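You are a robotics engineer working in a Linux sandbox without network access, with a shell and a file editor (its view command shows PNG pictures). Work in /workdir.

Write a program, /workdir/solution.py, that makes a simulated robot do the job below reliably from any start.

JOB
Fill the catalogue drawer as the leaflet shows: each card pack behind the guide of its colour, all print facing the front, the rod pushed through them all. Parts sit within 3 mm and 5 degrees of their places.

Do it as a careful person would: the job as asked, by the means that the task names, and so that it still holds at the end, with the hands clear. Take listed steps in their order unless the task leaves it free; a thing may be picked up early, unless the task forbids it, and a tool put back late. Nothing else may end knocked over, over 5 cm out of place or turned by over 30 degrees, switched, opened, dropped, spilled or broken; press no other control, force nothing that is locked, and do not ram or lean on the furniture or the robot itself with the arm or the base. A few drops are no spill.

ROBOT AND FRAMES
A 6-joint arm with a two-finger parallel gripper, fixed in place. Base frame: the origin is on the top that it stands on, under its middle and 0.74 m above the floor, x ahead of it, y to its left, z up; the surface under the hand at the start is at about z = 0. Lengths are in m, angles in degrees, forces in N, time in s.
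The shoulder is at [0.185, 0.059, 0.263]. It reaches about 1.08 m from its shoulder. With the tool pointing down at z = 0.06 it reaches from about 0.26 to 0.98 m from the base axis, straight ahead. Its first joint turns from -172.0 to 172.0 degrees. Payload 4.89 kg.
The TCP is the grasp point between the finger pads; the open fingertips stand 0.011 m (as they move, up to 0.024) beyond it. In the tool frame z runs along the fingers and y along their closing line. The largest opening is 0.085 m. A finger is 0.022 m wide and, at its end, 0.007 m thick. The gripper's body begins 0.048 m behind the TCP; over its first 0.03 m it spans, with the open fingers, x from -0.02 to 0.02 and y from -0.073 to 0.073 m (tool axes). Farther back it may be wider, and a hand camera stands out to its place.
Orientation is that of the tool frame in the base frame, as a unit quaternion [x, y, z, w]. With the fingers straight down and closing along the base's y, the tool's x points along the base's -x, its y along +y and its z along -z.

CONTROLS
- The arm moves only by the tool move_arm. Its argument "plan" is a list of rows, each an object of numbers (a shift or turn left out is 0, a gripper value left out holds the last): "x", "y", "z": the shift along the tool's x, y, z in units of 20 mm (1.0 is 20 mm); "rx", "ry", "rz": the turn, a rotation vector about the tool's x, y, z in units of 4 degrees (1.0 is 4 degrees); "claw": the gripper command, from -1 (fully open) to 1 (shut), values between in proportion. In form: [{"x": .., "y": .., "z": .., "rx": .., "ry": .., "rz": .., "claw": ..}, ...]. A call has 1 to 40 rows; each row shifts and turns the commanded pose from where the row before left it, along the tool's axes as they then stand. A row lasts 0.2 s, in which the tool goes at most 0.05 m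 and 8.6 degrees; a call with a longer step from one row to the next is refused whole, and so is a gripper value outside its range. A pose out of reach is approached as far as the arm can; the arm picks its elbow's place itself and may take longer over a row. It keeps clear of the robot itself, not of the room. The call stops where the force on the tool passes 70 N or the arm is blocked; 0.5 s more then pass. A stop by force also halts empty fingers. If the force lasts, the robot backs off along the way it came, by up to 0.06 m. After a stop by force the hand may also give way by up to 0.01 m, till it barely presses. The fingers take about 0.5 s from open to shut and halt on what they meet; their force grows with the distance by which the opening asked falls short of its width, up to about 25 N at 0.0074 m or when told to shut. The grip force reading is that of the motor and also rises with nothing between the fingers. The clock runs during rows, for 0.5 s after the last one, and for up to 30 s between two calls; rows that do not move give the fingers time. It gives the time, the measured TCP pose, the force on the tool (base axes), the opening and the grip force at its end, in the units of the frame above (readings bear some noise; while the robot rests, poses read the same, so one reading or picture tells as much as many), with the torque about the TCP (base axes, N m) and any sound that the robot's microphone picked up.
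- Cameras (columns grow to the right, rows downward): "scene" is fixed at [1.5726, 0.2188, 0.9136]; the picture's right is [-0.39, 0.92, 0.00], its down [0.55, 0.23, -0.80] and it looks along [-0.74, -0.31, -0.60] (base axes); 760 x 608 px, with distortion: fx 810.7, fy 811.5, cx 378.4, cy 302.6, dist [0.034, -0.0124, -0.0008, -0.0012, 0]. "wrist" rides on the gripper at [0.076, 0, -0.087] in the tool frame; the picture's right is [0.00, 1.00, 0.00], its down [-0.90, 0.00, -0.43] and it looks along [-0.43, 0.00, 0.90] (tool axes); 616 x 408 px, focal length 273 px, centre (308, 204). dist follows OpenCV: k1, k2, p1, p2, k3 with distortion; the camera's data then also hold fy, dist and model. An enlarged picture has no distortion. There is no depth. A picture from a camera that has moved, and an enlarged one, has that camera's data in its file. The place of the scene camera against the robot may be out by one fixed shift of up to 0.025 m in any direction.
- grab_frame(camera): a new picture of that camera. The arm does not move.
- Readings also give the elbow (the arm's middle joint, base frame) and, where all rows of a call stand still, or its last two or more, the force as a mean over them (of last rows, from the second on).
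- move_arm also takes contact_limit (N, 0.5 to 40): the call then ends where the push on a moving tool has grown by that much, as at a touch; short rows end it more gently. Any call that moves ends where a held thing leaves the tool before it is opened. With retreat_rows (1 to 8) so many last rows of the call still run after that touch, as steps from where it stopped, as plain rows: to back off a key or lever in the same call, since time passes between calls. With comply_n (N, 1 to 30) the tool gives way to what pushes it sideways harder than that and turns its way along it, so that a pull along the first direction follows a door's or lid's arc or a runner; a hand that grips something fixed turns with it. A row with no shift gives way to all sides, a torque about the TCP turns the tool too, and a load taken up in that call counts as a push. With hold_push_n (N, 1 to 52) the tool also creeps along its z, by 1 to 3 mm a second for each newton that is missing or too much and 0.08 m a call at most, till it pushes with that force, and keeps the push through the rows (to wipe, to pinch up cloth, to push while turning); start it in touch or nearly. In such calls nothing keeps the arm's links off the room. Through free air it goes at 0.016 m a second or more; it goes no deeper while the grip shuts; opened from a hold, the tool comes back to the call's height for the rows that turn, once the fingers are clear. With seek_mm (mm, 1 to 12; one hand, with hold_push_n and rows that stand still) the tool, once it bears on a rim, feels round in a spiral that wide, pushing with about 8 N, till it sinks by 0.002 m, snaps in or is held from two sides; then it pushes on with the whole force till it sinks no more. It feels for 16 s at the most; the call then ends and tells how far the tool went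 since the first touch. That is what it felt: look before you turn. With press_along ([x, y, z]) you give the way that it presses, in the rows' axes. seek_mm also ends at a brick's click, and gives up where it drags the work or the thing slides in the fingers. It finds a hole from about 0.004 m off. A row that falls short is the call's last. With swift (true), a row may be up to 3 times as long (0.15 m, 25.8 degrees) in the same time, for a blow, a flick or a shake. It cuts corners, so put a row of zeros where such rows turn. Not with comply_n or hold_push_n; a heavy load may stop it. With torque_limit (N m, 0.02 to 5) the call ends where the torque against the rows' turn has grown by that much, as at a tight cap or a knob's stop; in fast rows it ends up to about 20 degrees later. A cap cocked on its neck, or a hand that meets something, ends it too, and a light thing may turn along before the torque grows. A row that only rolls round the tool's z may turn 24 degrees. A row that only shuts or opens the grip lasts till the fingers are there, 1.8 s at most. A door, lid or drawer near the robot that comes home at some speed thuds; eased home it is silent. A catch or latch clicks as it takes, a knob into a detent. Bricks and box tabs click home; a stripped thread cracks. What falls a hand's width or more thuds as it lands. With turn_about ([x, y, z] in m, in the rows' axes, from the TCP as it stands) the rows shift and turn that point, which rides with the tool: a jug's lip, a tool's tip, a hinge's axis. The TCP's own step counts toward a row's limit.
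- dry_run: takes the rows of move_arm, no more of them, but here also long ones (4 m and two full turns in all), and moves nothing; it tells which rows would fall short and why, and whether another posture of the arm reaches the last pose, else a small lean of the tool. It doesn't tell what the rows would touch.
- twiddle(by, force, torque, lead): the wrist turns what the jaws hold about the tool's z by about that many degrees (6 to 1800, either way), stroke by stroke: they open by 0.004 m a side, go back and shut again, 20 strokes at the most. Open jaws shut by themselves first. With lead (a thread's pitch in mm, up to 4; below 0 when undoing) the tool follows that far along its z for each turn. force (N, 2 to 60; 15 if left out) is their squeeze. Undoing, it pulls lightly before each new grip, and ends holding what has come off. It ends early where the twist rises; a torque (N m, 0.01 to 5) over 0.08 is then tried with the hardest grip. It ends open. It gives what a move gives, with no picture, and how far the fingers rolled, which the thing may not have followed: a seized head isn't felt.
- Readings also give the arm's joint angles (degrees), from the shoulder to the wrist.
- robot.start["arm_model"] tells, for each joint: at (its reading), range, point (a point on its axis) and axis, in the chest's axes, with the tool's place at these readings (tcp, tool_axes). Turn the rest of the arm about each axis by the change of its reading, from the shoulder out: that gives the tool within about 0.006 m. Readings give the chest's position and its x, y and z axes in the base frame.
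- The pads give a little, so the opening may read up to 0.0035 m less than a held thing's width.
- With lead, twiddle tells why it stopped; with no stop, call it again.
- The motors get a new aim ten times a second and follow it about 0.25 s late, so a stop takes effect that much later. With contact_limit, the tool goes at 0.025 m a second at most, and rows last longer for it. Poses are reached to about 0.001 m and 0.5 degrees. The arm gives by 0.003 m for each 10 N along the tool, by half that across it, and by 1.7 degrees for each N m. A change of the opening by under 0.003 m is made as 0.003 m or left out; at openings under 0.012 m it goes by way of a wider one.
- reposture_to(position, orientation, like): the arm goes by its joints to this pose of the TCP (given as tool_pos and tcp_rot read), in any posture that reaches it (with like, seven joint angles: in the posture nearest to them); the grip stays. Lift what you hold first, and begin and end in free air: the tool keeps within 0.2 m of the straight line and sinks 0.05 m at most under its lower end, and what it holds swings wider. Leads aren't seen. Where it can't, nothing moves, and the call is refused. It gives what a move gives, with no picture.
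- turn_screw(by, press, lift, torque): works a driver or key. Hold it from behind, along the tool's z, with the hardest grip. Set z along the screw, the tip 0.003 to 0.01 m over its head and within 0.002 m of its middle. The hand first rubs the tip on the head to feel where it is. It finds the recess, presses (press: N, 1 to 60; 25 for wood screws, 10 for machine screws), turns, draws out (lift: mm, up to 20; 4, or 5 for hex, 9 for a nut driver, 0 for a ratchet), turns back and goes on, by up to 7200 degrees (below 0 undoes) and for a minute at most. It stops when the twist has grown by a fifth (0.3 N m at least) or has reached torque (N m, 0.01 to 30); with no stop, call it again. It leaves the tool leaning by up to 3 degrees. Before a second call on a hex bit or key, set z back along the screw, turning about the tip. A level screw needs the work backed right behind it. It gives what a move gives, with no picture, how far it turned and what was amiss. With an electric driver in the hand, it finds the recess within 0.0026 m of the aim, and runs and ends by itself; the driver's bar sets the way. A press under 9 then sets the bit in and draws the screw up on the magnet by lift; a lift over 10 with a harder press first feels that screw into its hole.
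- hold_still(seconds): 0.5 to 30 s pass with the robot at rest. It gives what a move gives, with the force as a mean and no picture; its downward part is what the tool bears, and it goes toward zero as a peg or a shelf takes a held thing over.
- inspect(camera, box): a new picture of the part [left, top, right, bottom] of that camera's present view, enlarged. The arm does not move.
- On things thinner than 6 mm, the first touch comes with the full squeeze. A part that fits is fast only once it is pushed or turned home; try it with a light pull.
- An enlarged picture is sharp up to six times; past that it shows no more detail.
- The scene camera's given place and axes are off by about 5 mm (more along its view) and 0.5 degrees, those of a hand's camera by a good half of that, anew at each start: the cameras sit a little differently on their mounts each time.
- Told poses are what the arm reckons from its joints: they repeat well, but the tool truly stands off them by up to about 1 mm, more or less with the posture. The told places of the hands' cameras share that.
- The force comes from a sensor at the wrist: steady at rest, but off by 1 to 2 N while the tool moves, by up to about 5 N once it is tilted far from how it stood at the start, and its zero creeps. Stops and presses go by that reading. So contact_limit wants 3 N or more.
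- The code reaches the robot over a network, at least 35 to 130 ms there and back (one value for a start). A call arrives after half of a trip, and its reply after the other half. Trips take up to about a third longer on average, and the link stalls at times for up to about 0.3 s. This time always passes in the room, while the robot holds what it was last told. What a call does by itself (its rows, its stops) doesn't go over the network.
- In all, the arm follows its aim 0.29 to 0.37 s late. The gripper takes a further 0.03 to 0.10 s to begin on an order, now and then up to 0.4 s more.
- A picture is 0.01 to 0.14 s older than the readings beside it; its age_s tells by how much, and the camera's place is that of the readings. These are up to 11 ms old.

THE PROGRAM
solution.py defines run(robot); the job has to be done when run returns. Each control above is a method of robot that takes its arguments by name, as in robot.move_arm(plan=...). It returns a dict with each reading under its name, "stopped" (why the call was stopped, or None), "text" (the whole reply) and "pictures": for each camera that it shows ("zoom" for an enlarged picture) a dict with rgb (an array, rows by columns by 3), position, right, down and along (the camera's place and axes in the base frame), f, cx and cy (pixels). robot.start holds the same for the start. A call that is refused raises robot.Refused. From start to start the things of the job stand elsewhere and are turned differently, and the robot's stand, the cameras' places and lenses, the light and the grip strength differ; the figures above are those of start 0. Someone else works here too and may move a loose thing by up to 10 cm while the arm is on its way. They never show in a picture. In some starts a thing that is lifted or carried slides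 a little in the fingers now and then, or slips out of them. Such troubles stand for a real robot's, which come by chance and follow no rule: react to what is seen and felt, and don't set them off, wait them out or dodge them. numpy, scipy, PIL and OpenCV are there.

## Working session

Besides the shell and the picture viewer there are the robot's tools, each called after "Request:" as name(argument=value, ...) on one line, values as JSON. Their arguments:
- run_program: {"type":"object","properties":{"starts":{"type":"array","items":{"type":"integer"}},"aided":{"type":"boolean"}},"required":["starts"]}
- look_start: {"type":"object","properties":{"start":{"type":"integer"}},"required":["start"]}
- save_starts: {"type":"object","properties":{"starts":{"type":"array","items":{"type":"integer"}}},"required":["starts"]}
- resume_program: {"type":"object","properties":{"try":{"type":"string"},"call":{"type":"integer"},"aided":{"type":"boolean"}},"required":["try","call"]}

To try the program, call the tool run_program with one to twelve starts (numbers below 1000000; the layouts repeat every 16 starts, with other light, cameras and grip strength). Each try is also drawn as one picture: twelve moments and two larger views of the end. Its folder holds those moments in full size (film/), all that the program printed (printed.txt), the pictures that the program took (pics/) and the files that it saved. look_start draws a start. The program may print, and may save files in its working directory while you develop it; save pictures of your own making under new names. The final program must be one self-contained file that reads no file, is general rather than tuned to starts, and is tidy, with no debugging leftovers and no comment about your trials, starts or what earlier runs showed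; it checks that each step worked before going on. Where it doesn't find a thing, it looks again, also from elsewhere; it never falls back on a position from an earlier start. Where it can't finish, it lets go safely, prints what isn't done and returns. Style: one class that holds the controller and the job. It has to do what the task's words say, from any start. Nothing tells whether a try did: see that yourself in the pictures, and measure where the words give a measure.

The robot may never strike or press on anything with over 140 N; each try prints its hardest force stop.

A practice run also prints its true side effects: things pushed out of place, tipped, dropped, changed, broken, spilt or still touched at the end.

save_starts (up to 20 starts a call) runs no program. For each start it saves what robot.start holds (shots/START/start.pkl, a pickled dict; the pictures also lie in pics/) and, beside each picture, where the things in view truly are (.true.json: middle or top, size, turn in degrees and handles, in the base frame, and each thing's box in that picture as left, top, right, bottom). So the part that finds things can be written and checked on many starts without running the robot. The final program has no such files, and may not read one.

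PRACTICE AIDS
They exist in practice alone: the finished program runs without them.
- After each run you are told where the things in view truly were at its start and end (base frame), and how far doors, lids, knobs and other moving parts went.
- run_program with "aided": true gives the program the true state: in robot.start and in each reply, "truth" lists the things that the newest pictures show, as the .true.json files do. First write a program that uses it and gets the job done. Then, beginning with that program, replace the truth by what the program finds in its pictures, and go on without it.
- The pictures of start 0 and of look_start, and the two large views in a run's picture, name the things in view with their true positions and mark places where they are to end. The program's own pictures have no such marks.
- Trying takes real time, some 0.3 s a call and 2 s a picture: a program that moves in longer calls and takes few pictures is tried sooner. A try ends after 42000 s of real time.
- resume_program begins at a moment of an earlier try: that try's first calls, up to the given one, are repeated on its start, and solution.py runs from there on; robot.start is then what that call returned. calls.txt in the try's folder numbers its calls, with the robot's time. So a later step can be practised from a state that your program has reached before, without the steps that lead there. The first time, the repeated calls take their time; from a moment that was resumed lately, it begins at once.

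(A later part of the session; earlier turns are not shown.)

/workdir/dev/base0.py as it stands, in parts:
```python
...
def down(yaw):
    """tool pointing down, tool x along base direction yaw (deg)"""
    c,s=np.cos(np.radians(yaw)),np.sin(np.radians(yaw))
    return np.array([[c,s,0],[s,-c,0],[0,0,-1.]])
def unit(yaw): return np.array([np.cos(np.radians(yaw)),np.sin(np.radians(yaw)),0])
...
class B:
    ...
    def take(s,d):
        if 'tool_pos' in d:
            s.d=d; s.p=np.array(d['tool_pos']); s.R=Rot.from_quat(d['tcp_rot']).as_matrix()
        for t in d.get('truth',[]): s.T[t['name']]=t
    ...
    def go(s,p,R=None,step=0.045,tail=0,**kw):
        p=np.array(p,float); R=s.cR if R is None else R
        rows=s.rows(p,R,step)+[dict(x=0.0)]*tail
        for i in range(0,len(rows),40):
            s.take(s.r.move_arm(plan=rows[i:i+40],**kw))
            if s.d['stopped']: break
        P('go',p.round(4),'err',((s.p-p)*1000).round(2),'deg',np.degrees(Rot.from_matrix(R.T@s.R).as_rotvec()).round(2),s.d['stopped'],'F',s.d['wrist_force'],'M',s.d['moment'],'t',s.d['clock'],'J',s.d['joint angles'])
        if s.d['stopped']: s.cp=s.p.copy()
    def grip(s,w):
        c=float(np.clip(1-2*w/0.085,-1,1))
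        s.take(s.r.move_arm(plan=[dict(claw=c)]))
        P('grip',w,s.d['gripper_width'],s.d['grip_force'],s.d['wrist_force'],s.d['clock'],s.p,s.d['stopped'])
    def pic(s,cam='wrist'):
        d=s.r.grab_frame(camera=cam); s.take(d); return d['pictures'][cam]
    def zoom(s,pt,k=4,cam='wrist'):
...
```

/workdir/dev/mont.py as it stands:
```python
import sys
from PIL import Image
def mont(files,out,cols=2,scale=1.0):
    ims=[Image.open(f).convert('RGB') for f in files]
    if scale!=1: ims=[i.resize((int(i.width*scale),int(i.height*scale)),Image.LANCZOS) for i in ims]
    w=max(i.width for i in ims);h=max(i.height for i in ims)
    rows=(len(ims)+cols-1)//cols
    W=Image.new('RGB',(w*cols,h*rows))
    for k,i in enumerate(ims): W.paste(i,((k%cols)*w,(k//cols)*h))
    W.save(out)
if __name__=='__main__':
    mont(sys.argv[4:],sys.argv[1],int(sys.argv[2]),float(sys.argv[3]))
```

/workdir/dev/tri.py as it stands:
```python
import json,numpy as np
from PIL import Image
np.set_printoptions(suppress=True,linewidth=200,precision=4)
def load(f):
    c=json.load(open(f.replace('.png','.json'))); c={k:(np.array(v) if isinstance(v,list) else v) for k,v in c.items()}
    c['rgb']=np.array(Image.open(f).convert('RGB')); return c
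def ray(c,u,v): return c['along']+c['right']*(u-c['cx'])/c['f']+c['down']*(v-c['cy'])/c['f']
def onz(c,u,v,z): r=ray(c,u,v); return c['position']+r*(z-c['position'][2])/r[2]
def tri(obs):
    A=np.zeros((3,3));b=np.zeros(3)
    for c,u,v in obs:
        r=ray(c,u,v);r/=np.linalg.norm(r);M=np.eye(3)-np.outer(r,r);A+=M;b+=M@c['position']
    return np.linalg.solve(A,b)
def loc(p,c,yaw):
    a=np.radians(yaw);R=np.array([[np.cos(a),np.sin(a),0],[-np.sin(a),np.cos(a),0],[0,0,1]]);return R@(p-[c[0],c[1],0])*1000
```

```bash
cd /workdir && cat > dev/fit0.py <<'EOF'
import sys,glob,cv2
from tri import *
from scipy.spatial.transform import Rotation as Rot
from scipy.optimize import least_squares
from scipy.ndimage import map_coordinates
class V:
    def __init__(s,c):
        s.c=c; s.e0=c['position']; A=np.array([c['right'],c['down'],c['along']]); u,_,vt=np.linalg.svd(A); s.A0=u@vt
        s.img=cv2.GaussianBlur(np.sqrt(c['rgb'].astype(np.float32)+10)*16,(0,0),0.8); s.f=c['f']
    def pose(s,m): return s.e0+s.A0.T@m[:3], Rot.from_rotvec(m[3:6]).as_matrix()@s.A0
    def proj(s,P,m):
        e,A=s.pose(m); q=(P-e)@A.T
        return np.stack([s.c['cx']-.5+s.f*q[:,0]/q[:,2],s.c['cy']-.5+s.f*q[:,1]/q[:,2]],1)
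    def tool(s):
        M=np.array([[0,1,0],[-0.9032,0,-0.4293],[-0.4293,0,0.9032]]); R=s.A0.T@M
        return s.e0-R@[0.0776,0,-0.0863],R
def inside(P,B): return ((P[:,None]>B[None,:,0])&(P[:,None]<B[None,:,1])).all(2).any(1)
def samples(B,step):
    out=[]
    for bi,b in enumerate(B):
        for ax in range(3):
            o=[a for a in range(3) if a!=ax]; n=max(2,int((b[1,ax]-b[0,ax])/step))
            for i in (0,1):
                for j in (0,1):
                    for t in (np.arange(n)+.5)/n:
                        w=np.zeros(3);w[ax]=t;w[o[0]]=i;w[o[1]]=j; out.append((bi,ax,*w))
    S=np.array(out); P=pts(S,B); cnt=0
    for i in (-1,1):
        for j in (-1,1):
            ax=S[:,1].astype(int); d=np.eye(3)[(ax+1)%3]*i+np.eye(3)[(ax+2)%3]*j
            cnt=cnt+inside(P+d*5e-5,B)
    return S[(cnt==1)|(cnt==3)]
def pts(S,B):
    b=B[S[:,0].astype(int)]; return b[:,0]+(b[:,1]-b[:,0])*S[:,2:]
def hidden(P,e,B):
    d=(e-P)[:,None]; d=np.where(abs(d)<1e-9,1e-9,d)
    t0=(B[None,:,0]+2e-5-P[:,None])/d; t1=(B[None,:,1]-2e-5-P[:,None])/d
    lo=np.minimum(t0,t1).max(2); hi=np.maximum(t0,t1).min(2)
    return ((hi>lo)&(hi>1e-3)&(lo<1)).any(1)
def hand(w):
    b=[[[-.014,w/2-.003,-.03],[.014,w/2+.02,.026]],[[-.024,0,-.09],[.024,.08,-.022]]]
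    b=np.array(b); m=b.copy(); m[:,0,1]=-b[:,1,1]; m[:,1,1]=-b[:,0,1]; return np.concatenate([b,m])
def search(v,uv,tn,r):
    n=np.stack([-tn[:,1],tn[:,0]],1); k=np.arange(-r-1,r+1.01,0.5)
    pr=0
    for a in (-2,-1,0,1,2):
        g=(uv+a*tn)[:,None]+k[None,:,None]*n[:,None]
        pr=pr+cv2.remap(v.img,g[...,0].astype(np.float32),g[...,1].astype(np.float32),cv2.INTER_LINEAR,borderMode=cv2.BORDER_REPLICATE)/5
    g=np.linalg.norm(pr[:,2:]-pr[:,:-2],axis=2); k=k[1:-1]
    pk=(g[:,1:-1]>=g[:,2:])&(g[:,1:-1]>g[:,:-2]); sc=np.where(pk,g[:,1:-1]*np.exp(-(k[1:-1]/r)**2),0)
    i=sc.argmax(1)+1; I=np.arange(len(i)); a,b,c=g[I,i-1],g[I,i],g[I,i+1]
    off=k[i]+0.25*(a-c)/np.minimum(a-2*b+c,-1e-6)
    return uv+off[:,None]*n,n,np.where(sc.max(1)>0,b,0)
def Rz(a): return np.array([[np.cos(a),-np.sin(a),0],[np.sin(a),np.cos(a),0],[0,0,1]])
def fit(views,model,dims,pose,m,free_m=True,ranges=(.005,.003,.002,.001,.001),step=0.003,fixed=()):
    names=[k for k in dims if k not in fixed]
    x=np.r_[pose,m,[dims[k] for k in names]]; x0=x.copy()
    def un(x): return x[:3],x[3:9],np.array(model(**{**dims,**dict(zip(names,x[9:]))}),float).reshape(-1,3,2).transpose(0,2,1)/1000
    for r in ranges:
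        p,m,B=un(x); S=samples(B,step); R=Rz(p[2]); o=np.array([p[0],p[1],0]); obs=[]
        for v in views:
            P=pts(S,B); W=P@R.T+o; e,A=v.pose(m); tp,tR=v.tool()
            uv=v.proj(W,m); t=v.proj(W+1e-3*R.T[S[:,1].astype(int)],m)-uv; ln=np.linalg.norm(t,axis=1); t/=ln[:,None]
            dist=np.median((W-e)@A[2]); h,w=v.img.shape[:2]
            ok=~hidden(P,R.T@(e-o),B)&~hidden((W-tp)@tR,tR.T@(e-tp),hand(.085))&(uv>4).all(1)&(uv<[w-5,h-5]).all(1)&(ln>0.4e-3*v.f/dist)
            if ok.sum()==0: continue
            q,n,g=search(v,uv[ok],t[ok],max(1.5,r*v.f/dist)); k=g>4
            obs.append((v,S[ok][k],q[k],n[k],1/np.hypot(0.4,0.0002*v.f/dist),dist/v.f))
        def res(x):
            p,m,B=un(x);R=Rz(p[2]); o=np.array([p[0],p[1],0])
            return np.concatenate([((v.proj(pts(S,B)@R.T+o,m)-q)*n).sum(1)*w for v,S,q,n,w,_ in obs]+[(x[3:9]-x0[3:9])/(0.003 if free_m else 1e-7),(x[9:]-x0[9:])/5])
        x=least_squares(res,x,loss='cauchy',f_scale=max(1,r/0.001),x_scale=np.r_[[1e-3]*9,np.ones(len(names))]).x
    print('pose',x[:2],np.degrees(x[2]),'mount',x[3:6]*1000,np.degrees(x[6:9]))
    print({k:round(float(a),2) for k,a in zip(names,x[9:])})
    p,m,B=un(x);R=Rz(p[2]); o=np.array([p[0],p[1],0])
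    print('mad mm',[round(float(np.median(abs(((v.proj(pts(S,B)@R.T+o,m)-q)*n).sum(1)))*s*1000),2) for v,S,q,n,w,s in obs])
    ims=[]
    for v,S,q,n,w,_ in obs:
        im=v.c['rgb'].copy()
        for a in v.proj(pts(S,B)@R.T+o,m).round().astype(int):
            if 0<=a[1]<im.shape[0] and 0<=a[0]<im.shape[1]: im[a[1],a[0]]=(0,255,0)
        ims.append(im)
    return x,ims
def drawer(xb0,xb1,xf0,xf1,yo,yi,yg,yf,h,H,zf,g0,pitch,gw,z0):
    B=[(xb0,xb1,-yo,yo,z0,h),(xf0,xf1,-yf,yf,z0,H),(xb1,xf0,-yg,yg,z0,zf),(xb1,xf0,yg,yo,z0,h),(xb1,xf0,-yo,-yg,z0,h)]
    e=[xb1]+[g0+pitch*i+s*gw/2 for i in range(6) for s in (-1,1)]+[xf0]
    for a,b in zip(e[::2],e[1::2]): B+=[(a,b,yi,yg,zf,h),(a,b,-yg,-yi,zf,h)]
    return B
if __name__=='__main__':
    fs=[f for f in sorted(glob.glob('../runs/005_start9/pics/*_zoom.png')) if int(f.split('/')[-1][:3])<44]
    views=[V(load(f)) for f in fs]
    dims=dict(xb0=-118,xb1=-109,xf0=93,xf1=108,yo=73,yi=64,yg=68,yf=77,h=54,H=88,zf=8,g0=-78,pitch=33,gw=4,z0=1.5)
    x,ims=fit(views,drawer,dims,[0.504,-0.377,np.radians(-171)],np.zeros(6),fixed=('xb0','H'),ranges=(.005,.004,.003,.002,.0015,.001,.001))
    Image.fromarray(np.vstack([np.hstack(ims[1:3]),np.hstack([ims[11],ims[14]])])).save('../pics/a.png')
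EOF
cd dev && time python3 fit0.py
```

```text
pose [ 0.504  -0.3766] -170.85233219579814 mount [-1.8032 -2.5237  2.4671] [ 0.1916  0.4033 -0.1795]
{'xb1': -108.09, 'xf0': 94.36, 'xf1': 110.18, 'yo': 72.87, 'yi': 64.07, 'yg': 68.06, 'yf': 76.72, 'h': 52.25, 'zf': 6.63, 'g0': -76.56, 'pitch': 32.97, 'gw': 4.25, 'z0': -0.18}
mad mm [0.14, 0.22, 0.2, 0.12, 0.13, 0.12, 0.08, 0.08, 0.05, 0.11, 0.19, 0.11, 0.12, 0.17, 0.06, 0.03]
real	0m2.958s
user	0m4.164s
sys	0m0.223s
```

View /workdir/pics/a.png

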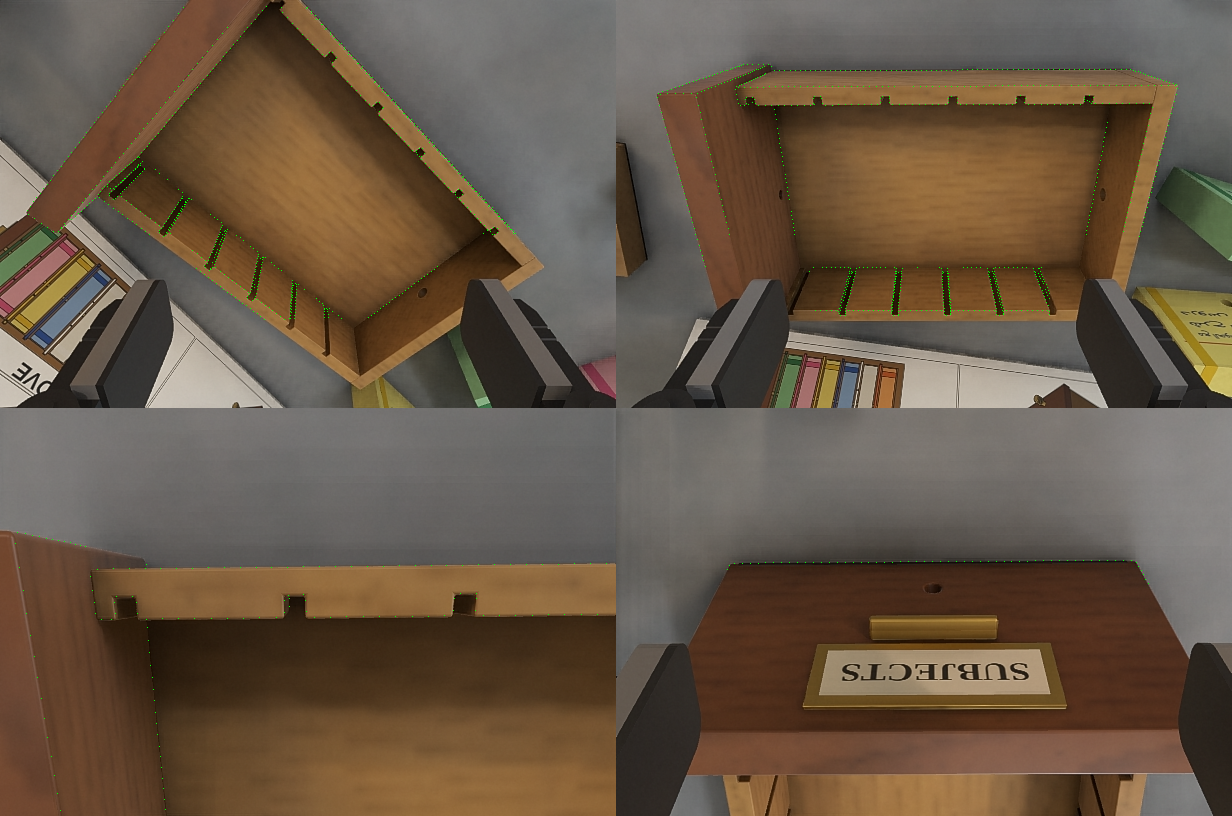

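```bash
cd /workdir/dev && python3 - <<'EOF'
from fit0 import *
m=np.r_[np.array([-1.8032,-2.5237,2.4671])/1000,np.radians([0.1916,0.4033,-0.1795])]
def L(n,run='005'):
    c=load(f'/workdir/runs/{run}_start9/pics/{n}.png'); v=V(c); e,A=v.pose(m); c=dict(c,position=e,right=A[0],down=A[1],along=A[2]); c['v']=v; return c
l=lambda p:loc(p,(0.504,-0.3766),-170.85).round(1)
def onplane(c,u,v,p0,n): r=ray(c,u,v); return c['position']+r*((p0-c['position'])@n)/(r@n)
U=Rz(np.radians(-170.85))[:,0]; o=np.array([.504,-.3766,0])
a=L('010_zoom');c=L('042_zoom');d=L('043_zoom')
for u,v in ((923,596),(966,595),(944,585),(944,607)): print('hole',l(onplane(d,u-616,v-408,o+0.1102*U,U)))
for u,v in ((793,662),(1101,660),(795,717),(1099,715)): print('pull',l(onplane(d,u-616,v-408,o+0.118*U,U)),l(onplane(d,u-616,v-408,o+0.1102*U,U)))
print('back hole',l(onplane(a,486.5,195,o-0.108*U,U)),l(onplane(a,164.5,195,o+0.0944*U,U)))
g=L('046_zoom');h=L('050_zoom')
lg=lambda p:loc(p,(0.2303,-0.397),-179).round(1)
print('pink corner -x',lg(tri([(g,1326-1232,669-408),(h,415,862-816)])))
print('pink corner +x',lg(tri([(g,1779-1232,668-408),(h,386,1187-816)])))
N=Rz(np.radians(-179))[:,1]; og=np.array([.2303,-.397,0])-0.0015*N
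for n,u,v in [('body',1326,667),('body',1779,666),('base',1370,550),('base',1731,549),('tab',1478,668),('tab',1628,668),('tabtop',1484,721),('tabtop',1624,721),('label',1490,681),('label',1617,710)]: print(n,lg(onplane(g,u-1232,v-408,og,N)))
for n,u,v in [('body',1339,740),('body',1765,738),('tab',1347,740),('tab',1489,740),('tabtop',1344,797),('tabtop',1478,797)]: print('orange',n,lg(onplane(g,u-1232,v-408,og+0.03*N,N)))
r=L('055_zoom');k=L('056_zoom');lr=lambda p:loc(p,(0.318,-0.146),-168).round(1)
for n,u,v in [('tip',672,1028),('cone',688,1028),('end',1203,1026)]: print(n,lr(onz(r,u-616,v-816,0.0225)))
for n,u,v in [('shaft',1400,1027),('shaft',1400,1062),('collar',1590,1008),('collar',1590,1079),('collar end',1640,1008),('knob',1662,982),('knob',1662,1104),('knob',1775,982),('end',1811,1043)]: print(n,lr(onz(k,u-1232,v-816,0.0225)))
for n,u,v in [('post',815,1008),('post',840,1024),('post',818,1039),('post',841,1054),('post',1112,1006),('post',1137,1022)]: print(n,lr(onz(r,u-616,v-816,0.026)))
for n,u,v in [('base',801,982),('base',1141,981),('base',807,1051)]: print(n,lr(onz(r,u-616,v-816,0.008)))
from mont import mont
a=Image.open('../runs/005_start9/pics/010_zoom.png').crop((140,330,320,408)).resize((900,390),Image.LANCZOS)
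b=Image.open('../runs/002_start9/pics/005_zoom.png').crop((320,240,640,570)).rotate(-33,Image.BICUBIC).crop((0,60,320,280)).resize((960,660),Image.LANCZOS)
c=Image.open('../runs/005_start9/pics/057_zoom.png')
W=Image.new('RGB',(1860,800));W.paste(a,(0,0));W.paste(b,(900,0));W.paste(c,(0,390));W.save('../pics/a.png')
EOF
```

```text
hole [110.2   3.3  18.7]
hole [110.2  -3.1  18.5]
hole [110.2   0.2  15.7]
hole [110.2   0.2  21.8]
pull [118.   20.   46.8] [110.2  21.2  35.5]
pull [118.  -20.   46.8] [110.2 -21.3  35.5]
pull [118.   18.9  58.7] [110.2  20.   48.1]
pull [118.  -18.6  58.7] [110.2 -19.9  48.1]
back hole [-108.     0.4   18.9] [94.4 -0.5 19.9]
pink corner -x [67.4 -0.5 80.6]
pink corner +x [-66.9  -1.2  80.8]
body [67.3 -1.5 80.8]
body [-66.9  -1.5  80.1]
base [68.  -1.5 20.4]
base [-67.8  -1.5  19.5]
tab [22.2 -1.5 81.1]
tab [-22.1  -1.5  81. ]
tabtop [ 19.   -1.5 100.7]
tabtop [-18.7  -1.5 100.6]
label [18.3 -1.5 86.2]
label [-17.2  -1.5  96.8]
orange body [67.2 28.5 81. ]
orange body [-67.   28.5  79.9]
orange tab [64.7 28.5 81. ]
orange tab [20.  28.5 80.9]
orange tabtop [ 60.4  28.5 100.9]
orange tabtop [ 21.8  28.5 100.8]
tip [-126.8    0.    22.5]
cone [-119.    -0.    22.5]
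end [131.3   0.   22.5]
shaft [74.3  2.4 22.5]
shaft [75.3 -2.7 22.5]
collar [99.6  5.  22.5]
collar [102.   -5.3  22.5]
collar end [106.4   5.   22.5]
knob [108.5   8.7  22.5]
knob [112.9  -9.1  22.5]
knob [123.7   8.6  22.5]
end [131.   -0.1  22.5]
post [-55.5  11.   26. ]
post [-44.1   3.   26. ]
post [-55.2  -4.6  26. ]
post [-44.4 -12.6  26. ]
post [83.6 11.4 26. ]
post [97.1  3.4 26. ]
base [-64.6  18.8   8. ]
base [104.3  18.5   8. ]
base [-64.5 -18.6   8. ]
```

View /workdir/pics/a.png

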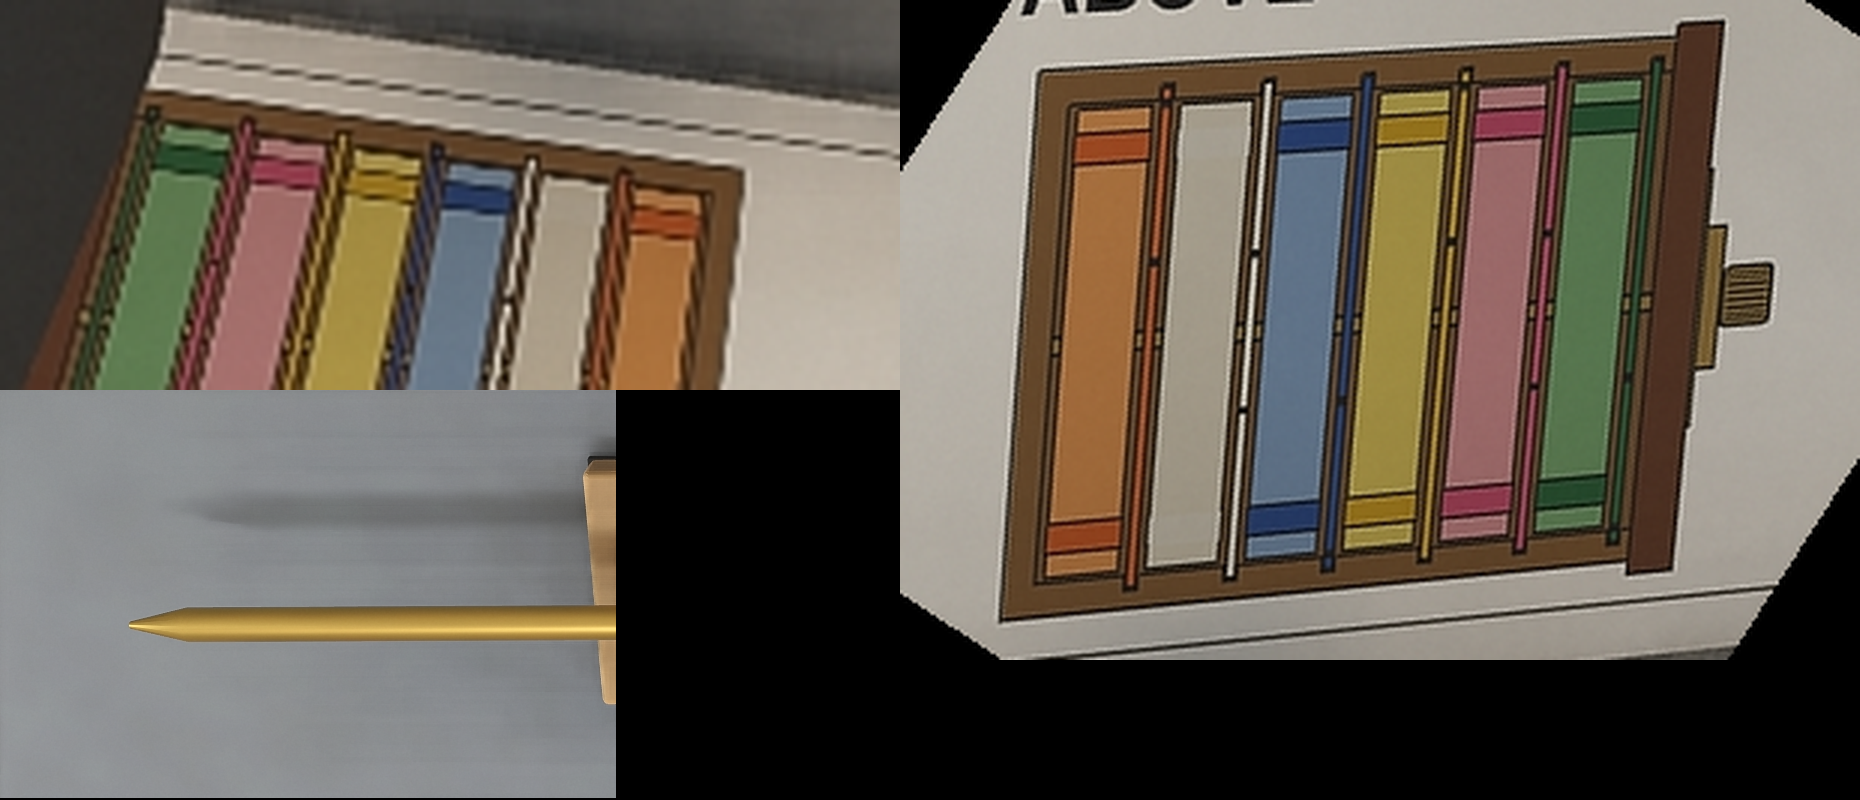

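```bash
cd /workdir/dev && cat > truth.py <<'EOF'
import json,numpy as np
def U(a): return np.array([np.cos(np.radians(a)),np.sin(np.radians(a))])
def layout(s):
    T={}
    for c in ('scene','wrist'):
        for t in json.load(open(f'/workdir/shots/{s%16}/pics/000_{c}.true.json'))['things']: T[t['name']]=t
    if 'slotted stand' not in T:
        g=[t for n,t in T.items() if 'guide' in n]; c=np.mean([t['centre'] for t in g],0)
        T['slotted stand']=dict(centre=[c[0],c[1],0.011],yaw=g[0]['yaw'],size=[.312,.09,.022])
    if 'rod cradle' not in T:
        r=T['brass drawer rod']; c=np.array(r['centre'][:2])+0.02*U(r['yaw'])
        T['rod cradle']=dict(centre=[c[0],c[1],0.013],yaw=r['yaw'],size=[.17,.036,.026])
    return T
EOF
python3 - <<'EOF'
from truth import *
def dist(P,t):
    q=P-t['centre'][:2]; l=np.abs(np.stack([q@U(t['yaw']),q@U(t['yaw']+90)],1))-np.array(t['size'][:2])/2
    return (np.linalg.norm(np.maximum(l,0),axis=1)+np.minimum(l.max(1),0)).min()*1000
for s in range(16):
    T=layout(s); D=T['catalogue drawer']; out=[]
    for da in (0,-5,-10,-15,-20,-25):
        P=np.array(D['centre'][:2])+np.linspace(.11,.375,60)[:,None]*U(D['yaw']+da)
        out.append('%4.0f/%4.0f'%(dist(P,T['slotted stand']),dist(P,T['rod cradle'])))
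    r=[np.hypot(t['centre'][0]-.06,t['centre'][1]) for n,t in T.items() if 'pack' in n]
    print(s,D['yaw'],' '.join(out),'far',np.sort(r)[-2:].round(3), T.get('leaflet',{}).get('centre'))
EOF
python3 - <<'EOF'
from tri import *
a=load('/workdir/shots/0/pics/000_scene.png');b=load('/workdir/shots/12/pics/000_scene.png');c=load('/workdir/shots/9/pics/000_scene.png')
print('plate corner',tri([(a,457,172),(b,537,197),(c,543,163)]), tri([(a,457,187),(c,543,182)]), tri([(a,629,215),(b,705,279)]), tri([(b,581,135),(c,587,105)]))
print('post',tri([(a,511,146),(b,613,145),(c,621,113)]))
print('leaflet',tri([(a,117,232),(b,132,189),(c,2,161)]),tri([(a,249,122),(b,315,72),(c,236,43)]),tri([(a,327,255),(b,372,203)]),tri([(b,225,325),(c,136,364)]))
EOF
```

```text
0 180.0   31/ 133   43/ 124   55/ 114   66/  99   78/  74   88/  48 far [0.884 0.955] [0.546, -0.515, 0.133]
1 177.0   11/ 146   23/ 124   35/ 101   46/  77   58/  52   68/  28 far [0.865 0.883] None
2 176.0  -27/ 177  -13/ 156   -2/ 133   11/ 110   24/  86   37/  61 far [0.798 0.94 ] [0.621, -0.535, 0.133]
3 -171.0  -33/ 152  -38/ 130  -20/ 107   -5/  82   10/  57   27/  32 far [0.83  0.843] None
4 177.0  -15/ 199   17/ 187   50/ 174   70/ 160   81/ 145   91/ 113 far [0.879 0.917] [0.5, -0.547, 0.133]
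5 175.0   -5/ 153    7/ 143   20/ 134   33/ 124   45/ 105   57/  79 far [0.898 0.967] None
6 153.0   51/ 123   65/  91   78/  58   91/  26  103/  -3  114/ -17 far [0.852 0.93 ] [0.54, -0.569, 0.133]
7 179.0    6/ 205   38/ 179   70/ 153  103/ 126  113/  97  123/  68 far [0.831 0.926] None
8 -168.0   25/ 276    8/ 267  -12/ 257  -45/ 248  -39/ 238  -22/ 226 far [0.838 0.899] [0.489, -0.61, 0.133]
9 -171.0  -45/ 234  -19/ 211    7/ 187   24/ 161   41/ 134   58/ 106 far [0.894 0.961] [0.55, -0.618, 0.133]
10 159.0   51/ 147   70/ 118   88/  88  106/  57  124/  26  140/  -3 far [0.878 0.927] None
11 -179.0   12/ 115   27/ 105   42/  89   56/  63   70/  37   84/  11 far [0.857 0.907] [0.535, -0.58, 0.133]
12 -178.0  -45/ 230  -30/ 216  -16/ 202   -2/ 186   13/ 168   30/ 149 far [0.842 0.937] [0.523, -0.603, 0.133]
13 175.0  -13/ 107    1/  81   17/  55   33/  28   48/   2   64/ -16 far [0.907 0.938] [0.49, -0.58, 0.133]
14 172.0   14/ 112   31/  93   44/  73   57/  53   69/  32   81/  11 far [0.841 0.937] None
15 -180.0  -35/ 177  -21/ 150   -8/ 122    4/  93   18/  64   32/  34 far [0.873 0.933] None
plate corner [ 0.2967 -0.1694  0.2151] [ 0.5911 -0.078   0.3617] [0.2134 0.1328 0.1561] [ 0.0512 -0.2037  0.1762]
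post [ 0.0098 -0.1451  0.1557]
leaflet [ 0.8051 -0.5407  0.3398] [ 0.4553 -0.5254  0.352 ] [ 0.3764 -0.4283  0.0555] [ 0.7507 -0.535   0.0045]
```

```bash
cd /workdir && cat dev/base0.py > solution.py; cat >> solution.py <<'EOF'
def run(robot):
    b=B(robot)
    D=b.T['catalogue drawer']; c=np.array(D['centre'])*[1,1,0]; yaw=D['yaw']
    u=unit(yaw); v=unit(yaw+90)
    q=np.array([0.47,-0.1,0])
    for w in (0.085,0.024,0.0):
        b.go(q+0.05*Z,down(180)); b.grip(w); b.go(q+(0.03 if w<.05 else 0.017)*Z)
        b.go(q+0.005*Z,step=0.001,contact_limit=4); P(b.d['text'].split('\n')[0:1],b.p)
        b.take(robot.hold_still(seconds=0.5)); P(b.p,b.d['wrist_force'])
        b.take(robot.move_arm(plan=[dict(z=-0.5),dict(z=0.)])); P('up10',b.p); b.cp=b.p.copy()
        b.zoom(b.p+0.03*Z,5,'scene'); b.pic()
    b.go(q+0.15*Z,down(120)); b.grip(0.024); b.zoom(b.p+0.02*Z,6,'scene'); b.zoom(b.p,3)
    b.grip(0.085)
    for p,h in (((0.3,-0.3,0.33),180),((0.25,-0.3,0.33),270),((0.45,-0.4,0.33),90),((0.65,-0.4,0.33),90),((0.55,-0.55,0.36),90)):
        b.go(p,down(h),tail=1); b.pic()
    b.go((0.3,-0.3,0.25),down(165))
    G=b.T['blue guide board']; g=np.array(G['centre'])*[1,1,0]; gy=G['yaw']
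    b.go(g+0.2*Z-0.042*unit(gy),down(gy)); b.go(g+0.13*Z-0.042*unit(gy),down(gy)); b.pic(); b.pic('scene')
    P(robot.dry_run(plan=[dict(z=1.5)])['text'])
    P(robot.dry_run(plan=[dict(z=1.0)]+[dict(y=0.5)]*8)['text'])
    # push the stand at its end
    S=b.T['slotted stand']; s=np.array(S['centre'])*[1,1,0]; sy=S['yaw']; n=unit(sy+90)
    p=s-0.09*unit(sy)-0.075*n
    b.go(p+0.15*Z,down(sy-90)); b.go(p+0.02*Z); b.go(p+0.02*Z+0.029*n,step=0.002,contact_limit=20); b.pic()
    b.go(p+0.02*Z);b.go(p+0.16*Z)
    p=c+0.102*u
    b.go(p+0.16*Z,down(yaw-90)); b.grip(0.04); b.go(p+0.085*Z); b.grip(0)
    piv=c-0.05*u
    b.go(piv+0.152*unit(yaw+8)+0.085*Z,down(yaw-90+8),step=0.003,contact_limit=20)
    b.grip(0.04); b.go(b.cp+0.08*Z); b.grip(0.085); b.pic()
    G=b.T['white card pack']; g=np.array(G['centre'])*[1,1,0]; gy=G['yaw']
    b.go(g+0.16*Z,down(gy)); b.grip(0.05); b.go(g+0.085*Z); b.take(robot.hold_still(seconds=1));P(b.d['wrist_force'],b.d['moment']); b.grip(0); b.go(g+0.12*Z); b.take(robot.hold_still(seconds=1));P(b.d['wrist_force'],b.d['moment']); b.pic(); b.zoom(b.p-0.03*Z,5,'scene')
    b.go(g+0.086*Z);b.grip(0.026);b.grip(0.05);b.go(g+0.16*Z)
    rng=np.random.default_rng(0)
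    for k in range(8):
        q=g+0.16*Z+rng.normal(size=3)*0.002; R=down(gy+rng.normal())
        b.go(q+[0.004,0.006,0.012],R@Rot.from_rotvec(np.radians([3,3,3])).as_matrix()); b.go(q,R)
EOF
```

```text
(no output)
```

Request:
run_program(starts=[6], aided=true)

```text
start 6: the program ran to its end; ended at 102 s after 90 calls; force stops 0; side effects: none; picture: runs/006_start6/film.png
truly, at the start (base frame, m): catalogue drawer middle [0.462, -0.324, 0.044], turned 153.0 degrees; green card pack middle [0.733, -0.283, 0.038], turned -178.0 degrees; green guide board middle [0.057, -0.279, 0.053], turned 165.0 degrees; pink card pack middle [0.9, -0.142, 0.038], turned -146.0 degrees; pink guide board middle [0.219, -0.292, 0.053], turned 165.0 degrees; yellow card pack middle [0.724, -0.38, 0.038], turned 17.0 degrees; yellow guide board middle [0.203, -0.35, 0.053], turned 165.0 degrees; blue card pack middle [0.92, -0.353, 0.038], turned 173.0 degrees; blue guide board middle [0.065, -0.25, 0.053], turned 165.0 degrees; white card pack middle [0.642, -0.118, 0.038], turned -178.0 degrees; white guide board middle [0.049, -0.308, 0.053], turned 165.0 degrees; orange card pack middle [0.87, -0.235, 0.038], turned -175.0 degrees; orange guide board middle [0.211, -0.321, 0.053], turned 165.0 degrees; brass drawer rod middle [0.298, -0.065, 0.022], turned 162.0 degrees; rod cradle middle [0.279, -0.058, 0.013], turned 162.0 degrees; leaflet middle [0.54, -0.569, 0.133], turned 180.0 degrees
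truly, at the end (base frame, m): catalogue drawer middle [0.46, -0.332, 0.044], turned 160.0 degrees; green card pack middle [0.733, -0.283, 0.038], turned -178.0 degrees; green guide board middle [0.055, -0.282, 0.053], turned 163.0 degrees; pink card pack middle [0.9, -0.142, 0.038], turned -146.0 degrees; yellow card pack middle [0.724, -0.38, 0.038], turned 17.0 degrees; blue card pack middle [0.92, -0.353, 0.038], turned 173.0 degrees; blue guide board middle [0.064, -0.254, 0.053], turned 163.0 degrees; white card pack middle [0.642, -0.118, 0.038], turned -178.0 degrees; white guide board middle [0.046, -0.311, 0.053], turned 163.0 degrees; orange card pack middle [0.87, -0.235, 0.038], turned -175.0 degrees; brass drawer rod middle [0.298, -0.065, 0.022], turned 162.0 degrees; rod cradle middle [0.279, -0.058, 0.013], turned 162.0 degrees
```

```bash
cd /workdir && ls runs/006_start6/pics/*.png | xargs -n1 basename | tr '\n' ' '; head -n -16 runs/006_start6/log.txt | sed -e 's/ t [0-9.]* J.*//' -e 's/deg \[[^]]*\]//' -e 's/  */ /g'| cut -c1-250; tail -n 16 runs/006_start6/log.txt | awk 'NR%2==0' | sed -e 's/None.*//' -e 's/.*err//'
```

```text
000_scene.png 000_wrist.png 008_zoom.png 009_wrist.png 018_zoom.png 019_wrist.png 027_zoom.png 028_wrist.png 032_zoom.png 033_zoom.png 036_wrist.png 039_wrist.png 042_wrist.png 044_wrist.png 046_wrist.png 051_wrist.png 052_scene.png 059_wrist.png 072_wrist.png 082_wrist.png 083_zoom.png go [ 0.47 -0.1 0.05] err [-0.5 0.2 0.2] None F [-0.5, 0.0, 0.8] M [-0.02, -0.09, 0.01]
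grip 0.085 0.0851 0.0 [-0.4, 0.3, 0.6] 2.8 [ 0.4696 -0.1002 0.05 ] None
go [ 0.47 -0.1 0.017] err [-0.6 0. 0.5] None F [-0.2, 0.3, 1.2] M [-0.04, -0.03, 0.01]
go [ 0.47 -0.1 0.005] err [-0.5 -0.2 5.7] stopped in row 10: the force on the tool changed by as much as was asked; the commanded pose now lies on the row's line, as far along as the tool got F [-0.4, -0.9, 0.4] M [0.12, -0.05, 0.01]
['clock: 6.1'] [ 0.4695 -0.1002 0.0107]
[ 0.4695 -0.1002 0.0107] [-0.6, -0.7, 0.4]
up10 [ 0.4694 -0.1002 0.0203]
go [ 0.47 -0.1 0.05] err [ 1.1 -0.5 0.3] None F [-0.5, 0.3, -0.1] M [-0.05, -0.07, 0.01]
grip 0.024 0.0235 0.1 [-0.6, 0.3, -0.4] 12.3 [ 0.4703 -0.0996 0.0503] None
go [ 0.47 -0.1 0.03] err [0.2 0.7 0.1] None F [-0.1, 0.4, 0.1] M [-0.05, -0.03, 0.01]
go [ 0.47 -0.1 0.005] err [-0.3 0.1 18.8] stopped in row 9: the force on the tool changed by as much as was asked; the commanded pose now lies on the row's line, as far along as the tool got F [-0.5, 0.1, 0.8] M [-0.02, -0.08, -0.01]
['clock: 15.6'] [ 0.4697 -0.0999 0.0238]
[ 0.4697 -0.0999 0.0238] [-0.5, 0.2, 0.4]
up10 [ 0.4697 -0.0999 0.0339]
go [ 0.47 -0.1 0.05] err [-0.1 0. -0.3] None F [0.2, 0.8, -0.2] M [-0.11, 0.04, -0.01]
grip 0.0 0.0 16.5 [0.3, 1.0, -0.3] 19.8 [ 0.4698 -0.1 0.0497] None
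go [ 0.47 -0.1 0.03] err [ 0.5 -0.2 -0.2] None F [-0.6, 0.1, 0.6] M [-0.04, -0.08, 0.01]
go [ 0.47 -0.1 0.005] err [ 0.5 0. 18.8] stopped in row 9: the force on the tool changed by as much as was asked; the commanded pose now lies on the row's line, as far along as the tool got F [-0.6, 0.0, 0.6] M [-0.02, -0.09, 0.01]
['clock: 23.0'] [ 0.4705 -0.1 0.0238]
[ 0.4705 -0.1 0.0238] [-0.6, 0.0, 0.2]
up10 [ 0.4703 -0.0999 0.0338]
go [ 0.47 -0.1 0.15] err [ 0.3 -0.1 -0.2] None F [0.2, -0.1, -0.3] M [0.01, 0.03, 0.01]
grip 0.024 0.0241 0.0 [0.1, 0.0, -0.4] 28.6 [ 0.4703 -0.1001 0.1498] None
grip 0.085 0.0851 0.2 [0.2, -0.1, -0.5] 30.0 [ 0.4703 -0.1001 0.1497] None
go [ 0.3 -0.3 0.33] err [0.4 0.3 0. ] None F [0.1, 0.0, -1.0] M [0.0, 0.0, -0.01]
go [ 0.25 -0.3 0.33] err [ 1.3 0. -0.4] None F [0.2, -0.1, 0.0] M [0.02, 0.01, 0.0]
go [ 0.45 -0.4 0.33] err [ 1. 0.3 -0.2] None F [0.3, 0.7, -0.5] M [-0.11, 0.04, 0.0]
go [ 0.65 -0.4 0.33] err [ 1.1 0.2 -0.8] None F [-0.9, 0.2, 0.1] M [-0.03, -0.15, 0.01]
go [ 0.55 -0.55 0.36] err [ 0. 0.2 -0.1] None F [0.1, 0.4, -0.2] M [-0.04, -0.01, -0.01]
go [ 0.3 -0.3 0.25] err [0.3 1. 0.1] None F [0.2, -1.0, 0.3] M [0.14, 0.04, 0.01]
go [ 0.1056 -0.2609 0.2 ] err [ 0.73 1.17 -0.3 ] None F [0.1, 0.1, 0.5] M [0.0, 0.0, -0.01]
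go [ 0.1056 -0.2609 0.13 ] err [ 0.43 0.57 -0.1 ] None F [-0.4, -0.3, -0.3] M [0.03, -0.06, -0.01]
would fall short: row 1 (row 1: the arm would meet the robot's body; short by 0.015 m and 0.0 degrees; no clear posture reaches the last pose from here; it does with the tool turned by [26.0, 15.0, 0.0] degrees about the base axes)
would fall short: row 1, 2, 3, 4, 5, 6, 7, 8, 9 (row 1: the arm would meet the robot's body; short by 0.005 m and 0.0 degrees; no clear posture reaches the last pose from here; it does with the tool turned by [13.0, 7.0, 0.0] degrees about the base a
go [ 0.2403 -0.2508 0.15 ] err [ 0.76 0.95 -0.1 ] None F [0.3, -0.5, -0.2] M [0.07, 0.03, 0.0]
go [ 0.2403 -0.2508 0.02 ] err [0.76 0.45 0.8 ] None F [-0.3, -0.1, 0.6] M [0.03, -0.05, 0.01]
go [ 0.2328 -0.2789 0.02 ] err [0.76 2.06 0.4 ] None F [2.8, 4.3, 1.6] M [-0.01, 0.12, -0.2]
go [ 0.2403 -0.2508 0.02 ] err [0.56 0.65 0.5 ] None F [0.4, -0.2, -0.6] M [0.03, 0.05, 0.0]
go [ 0.2403 -0.2508 0.16 ] err [0.06 1.55 0.8 ] None F [-0.4, 0.0, -0.2] M [0.0, -0.08, 0.0]
go [ 0.3711 -0.2777 0.16 ] err [ 0.78 1.19 -0.2 ] None F [-0.3, 0.6, -0.3] M [-0.11, -0.04, 0.0]
grip 0.04 0.0403 0.0 [-0.5, 0.3, -0.5] 64.3 [ 0.3717 -0.2766 0.16 ] None
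go [ 0.3711 -0.2777 0.085 ] err [0.68 0.39 0.3 ] None F [-0.3, -0.2, 0.4] M [0.01, -0.04, -0.01]
grip 0 0.0176 19.8 [-1.7, 1.8, 0.3] 66.5 [ 0.3715 -0.2769 0.085 ] None
go [ 0.3628 -0.2972 0.085 ] err [ 0.37 1.01 -0.2 ] None F [0.0, 1.4, 0.0] M [0.0, 0.16, -0.1]
grip 0.04 0.0403 0.1 [0.0, 0.3, -0.8] 69.8 [ 0.3632 -0.2963 0.0857] None
go [ 0.3628 -0.2972 0.165 ] err [0.07 1.31 0.9 ] None F [-0.2, -0.1, -0.5] M [0.03, -0.04, 0.0]
grip 0.085 0.0851 0.2 [-0.2, -0.3, -0.7] 72.2 [ 0.3628 -0.2959 0.1657] None
go [ 0.642 -0.118 0.16 ] err [ 0.8 0.2 -0.8] None F [-0.6, -0.1, -0.7] M [0.01, -0.09, -0.01]
grip 0.05 0.0501 0.1 [-0.6, -0.3, -0.5] 76.8 [ 0.6428 -0.1179 0.1591] None
go [ 0.642 -0.118 0.085] err [ 0.5 0.2 -1. ] None F [-0.3, 0.1, 0.3] M [-0.01, -0.05, 0.01]
[-0.4, 0.1, 0.4] [-0.01, -0.07, 0.01]
grip 0 0.0241 19.6 [-0.7, 0.0, -0.1] 80.5 [ 0.6424 -0.1179 0.0841] None
go [ 0.642 -0.118 0.12 ] err [ 0.3 0.2 -0.1] None F [-0.5, -0.3, -2.3] M [0.05, -0.07, -0.01]
[-0.7, -0.2, -2.4] [0.02, -0.11, -0.01]
go [ 0.642 -0.118 0.086] err [ 0.6 0.2 -0.8] None F [-0.6, -0.8, -1.4] M [0.11, -0.09, 0.01]
grip 0.026 0.0263 0.1 [-0.7, -0.7, 0.2] 85.5 [ 0.6427 -0.1178 0.0854] None
grip 0.05 0.0504 0.1 [-0.8, -0.3, 0.1] 86.6 [ 0.6427 -0.1178 0.0854] None
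go [ 0.642 -0.118 0.16 ] err [ 0.9 0.1 -0.1] None F [-0.3, -0.8, 0.0] M [0.11, -0.05, -0.01]
 [1.25 0.66 0.02] deg [-0.11 -0.    0.16] 
 [ 0.37  0.38 -0.51] deg [ 0.11  0.12 -0.03] 
 [ 0.61  0.43 -0.35] deg [-0.12  0.11  0.21] 
 [ 0.45  0.84 -0.61] deg [-0.23 -0.    0.12] 
 [ 0.49  0.33 -0.22] deg [-0.11 -0.12 -0.05] 
 [ 1.06  0.27 -0.67] deg [ 0.23  0.12 -0.17] 
 [0.49 0.01 0.09] deg [ 0.   -0.11  0.05] 
 [ 0.92  0.86 -0.28] deg [0.   0.   0.07] 
```

```bash
cd /workdir && python3 dev/mont.py pics/a.png 3 1 runs/006_start6/pics/{036_wrist,039_wrist,042_wrist,046_wrist,082_wrist,033_zoom}.png;  python3 dev/mont.py pics/b.png 3 0.8 runs/006_start6/pics/{032_zoom,052_scene,083_zoom}.png; python3 -c "
from PIL import Image
a=Image.open('pics/a.png');b=Image.open('pics/b.png');W=Image.new('RGB',(a.width,a.height+b.height));W.paste(a);W.paste(b,(0,a.height));W.save('pics/a.png')"
```

```text
(no output)
```

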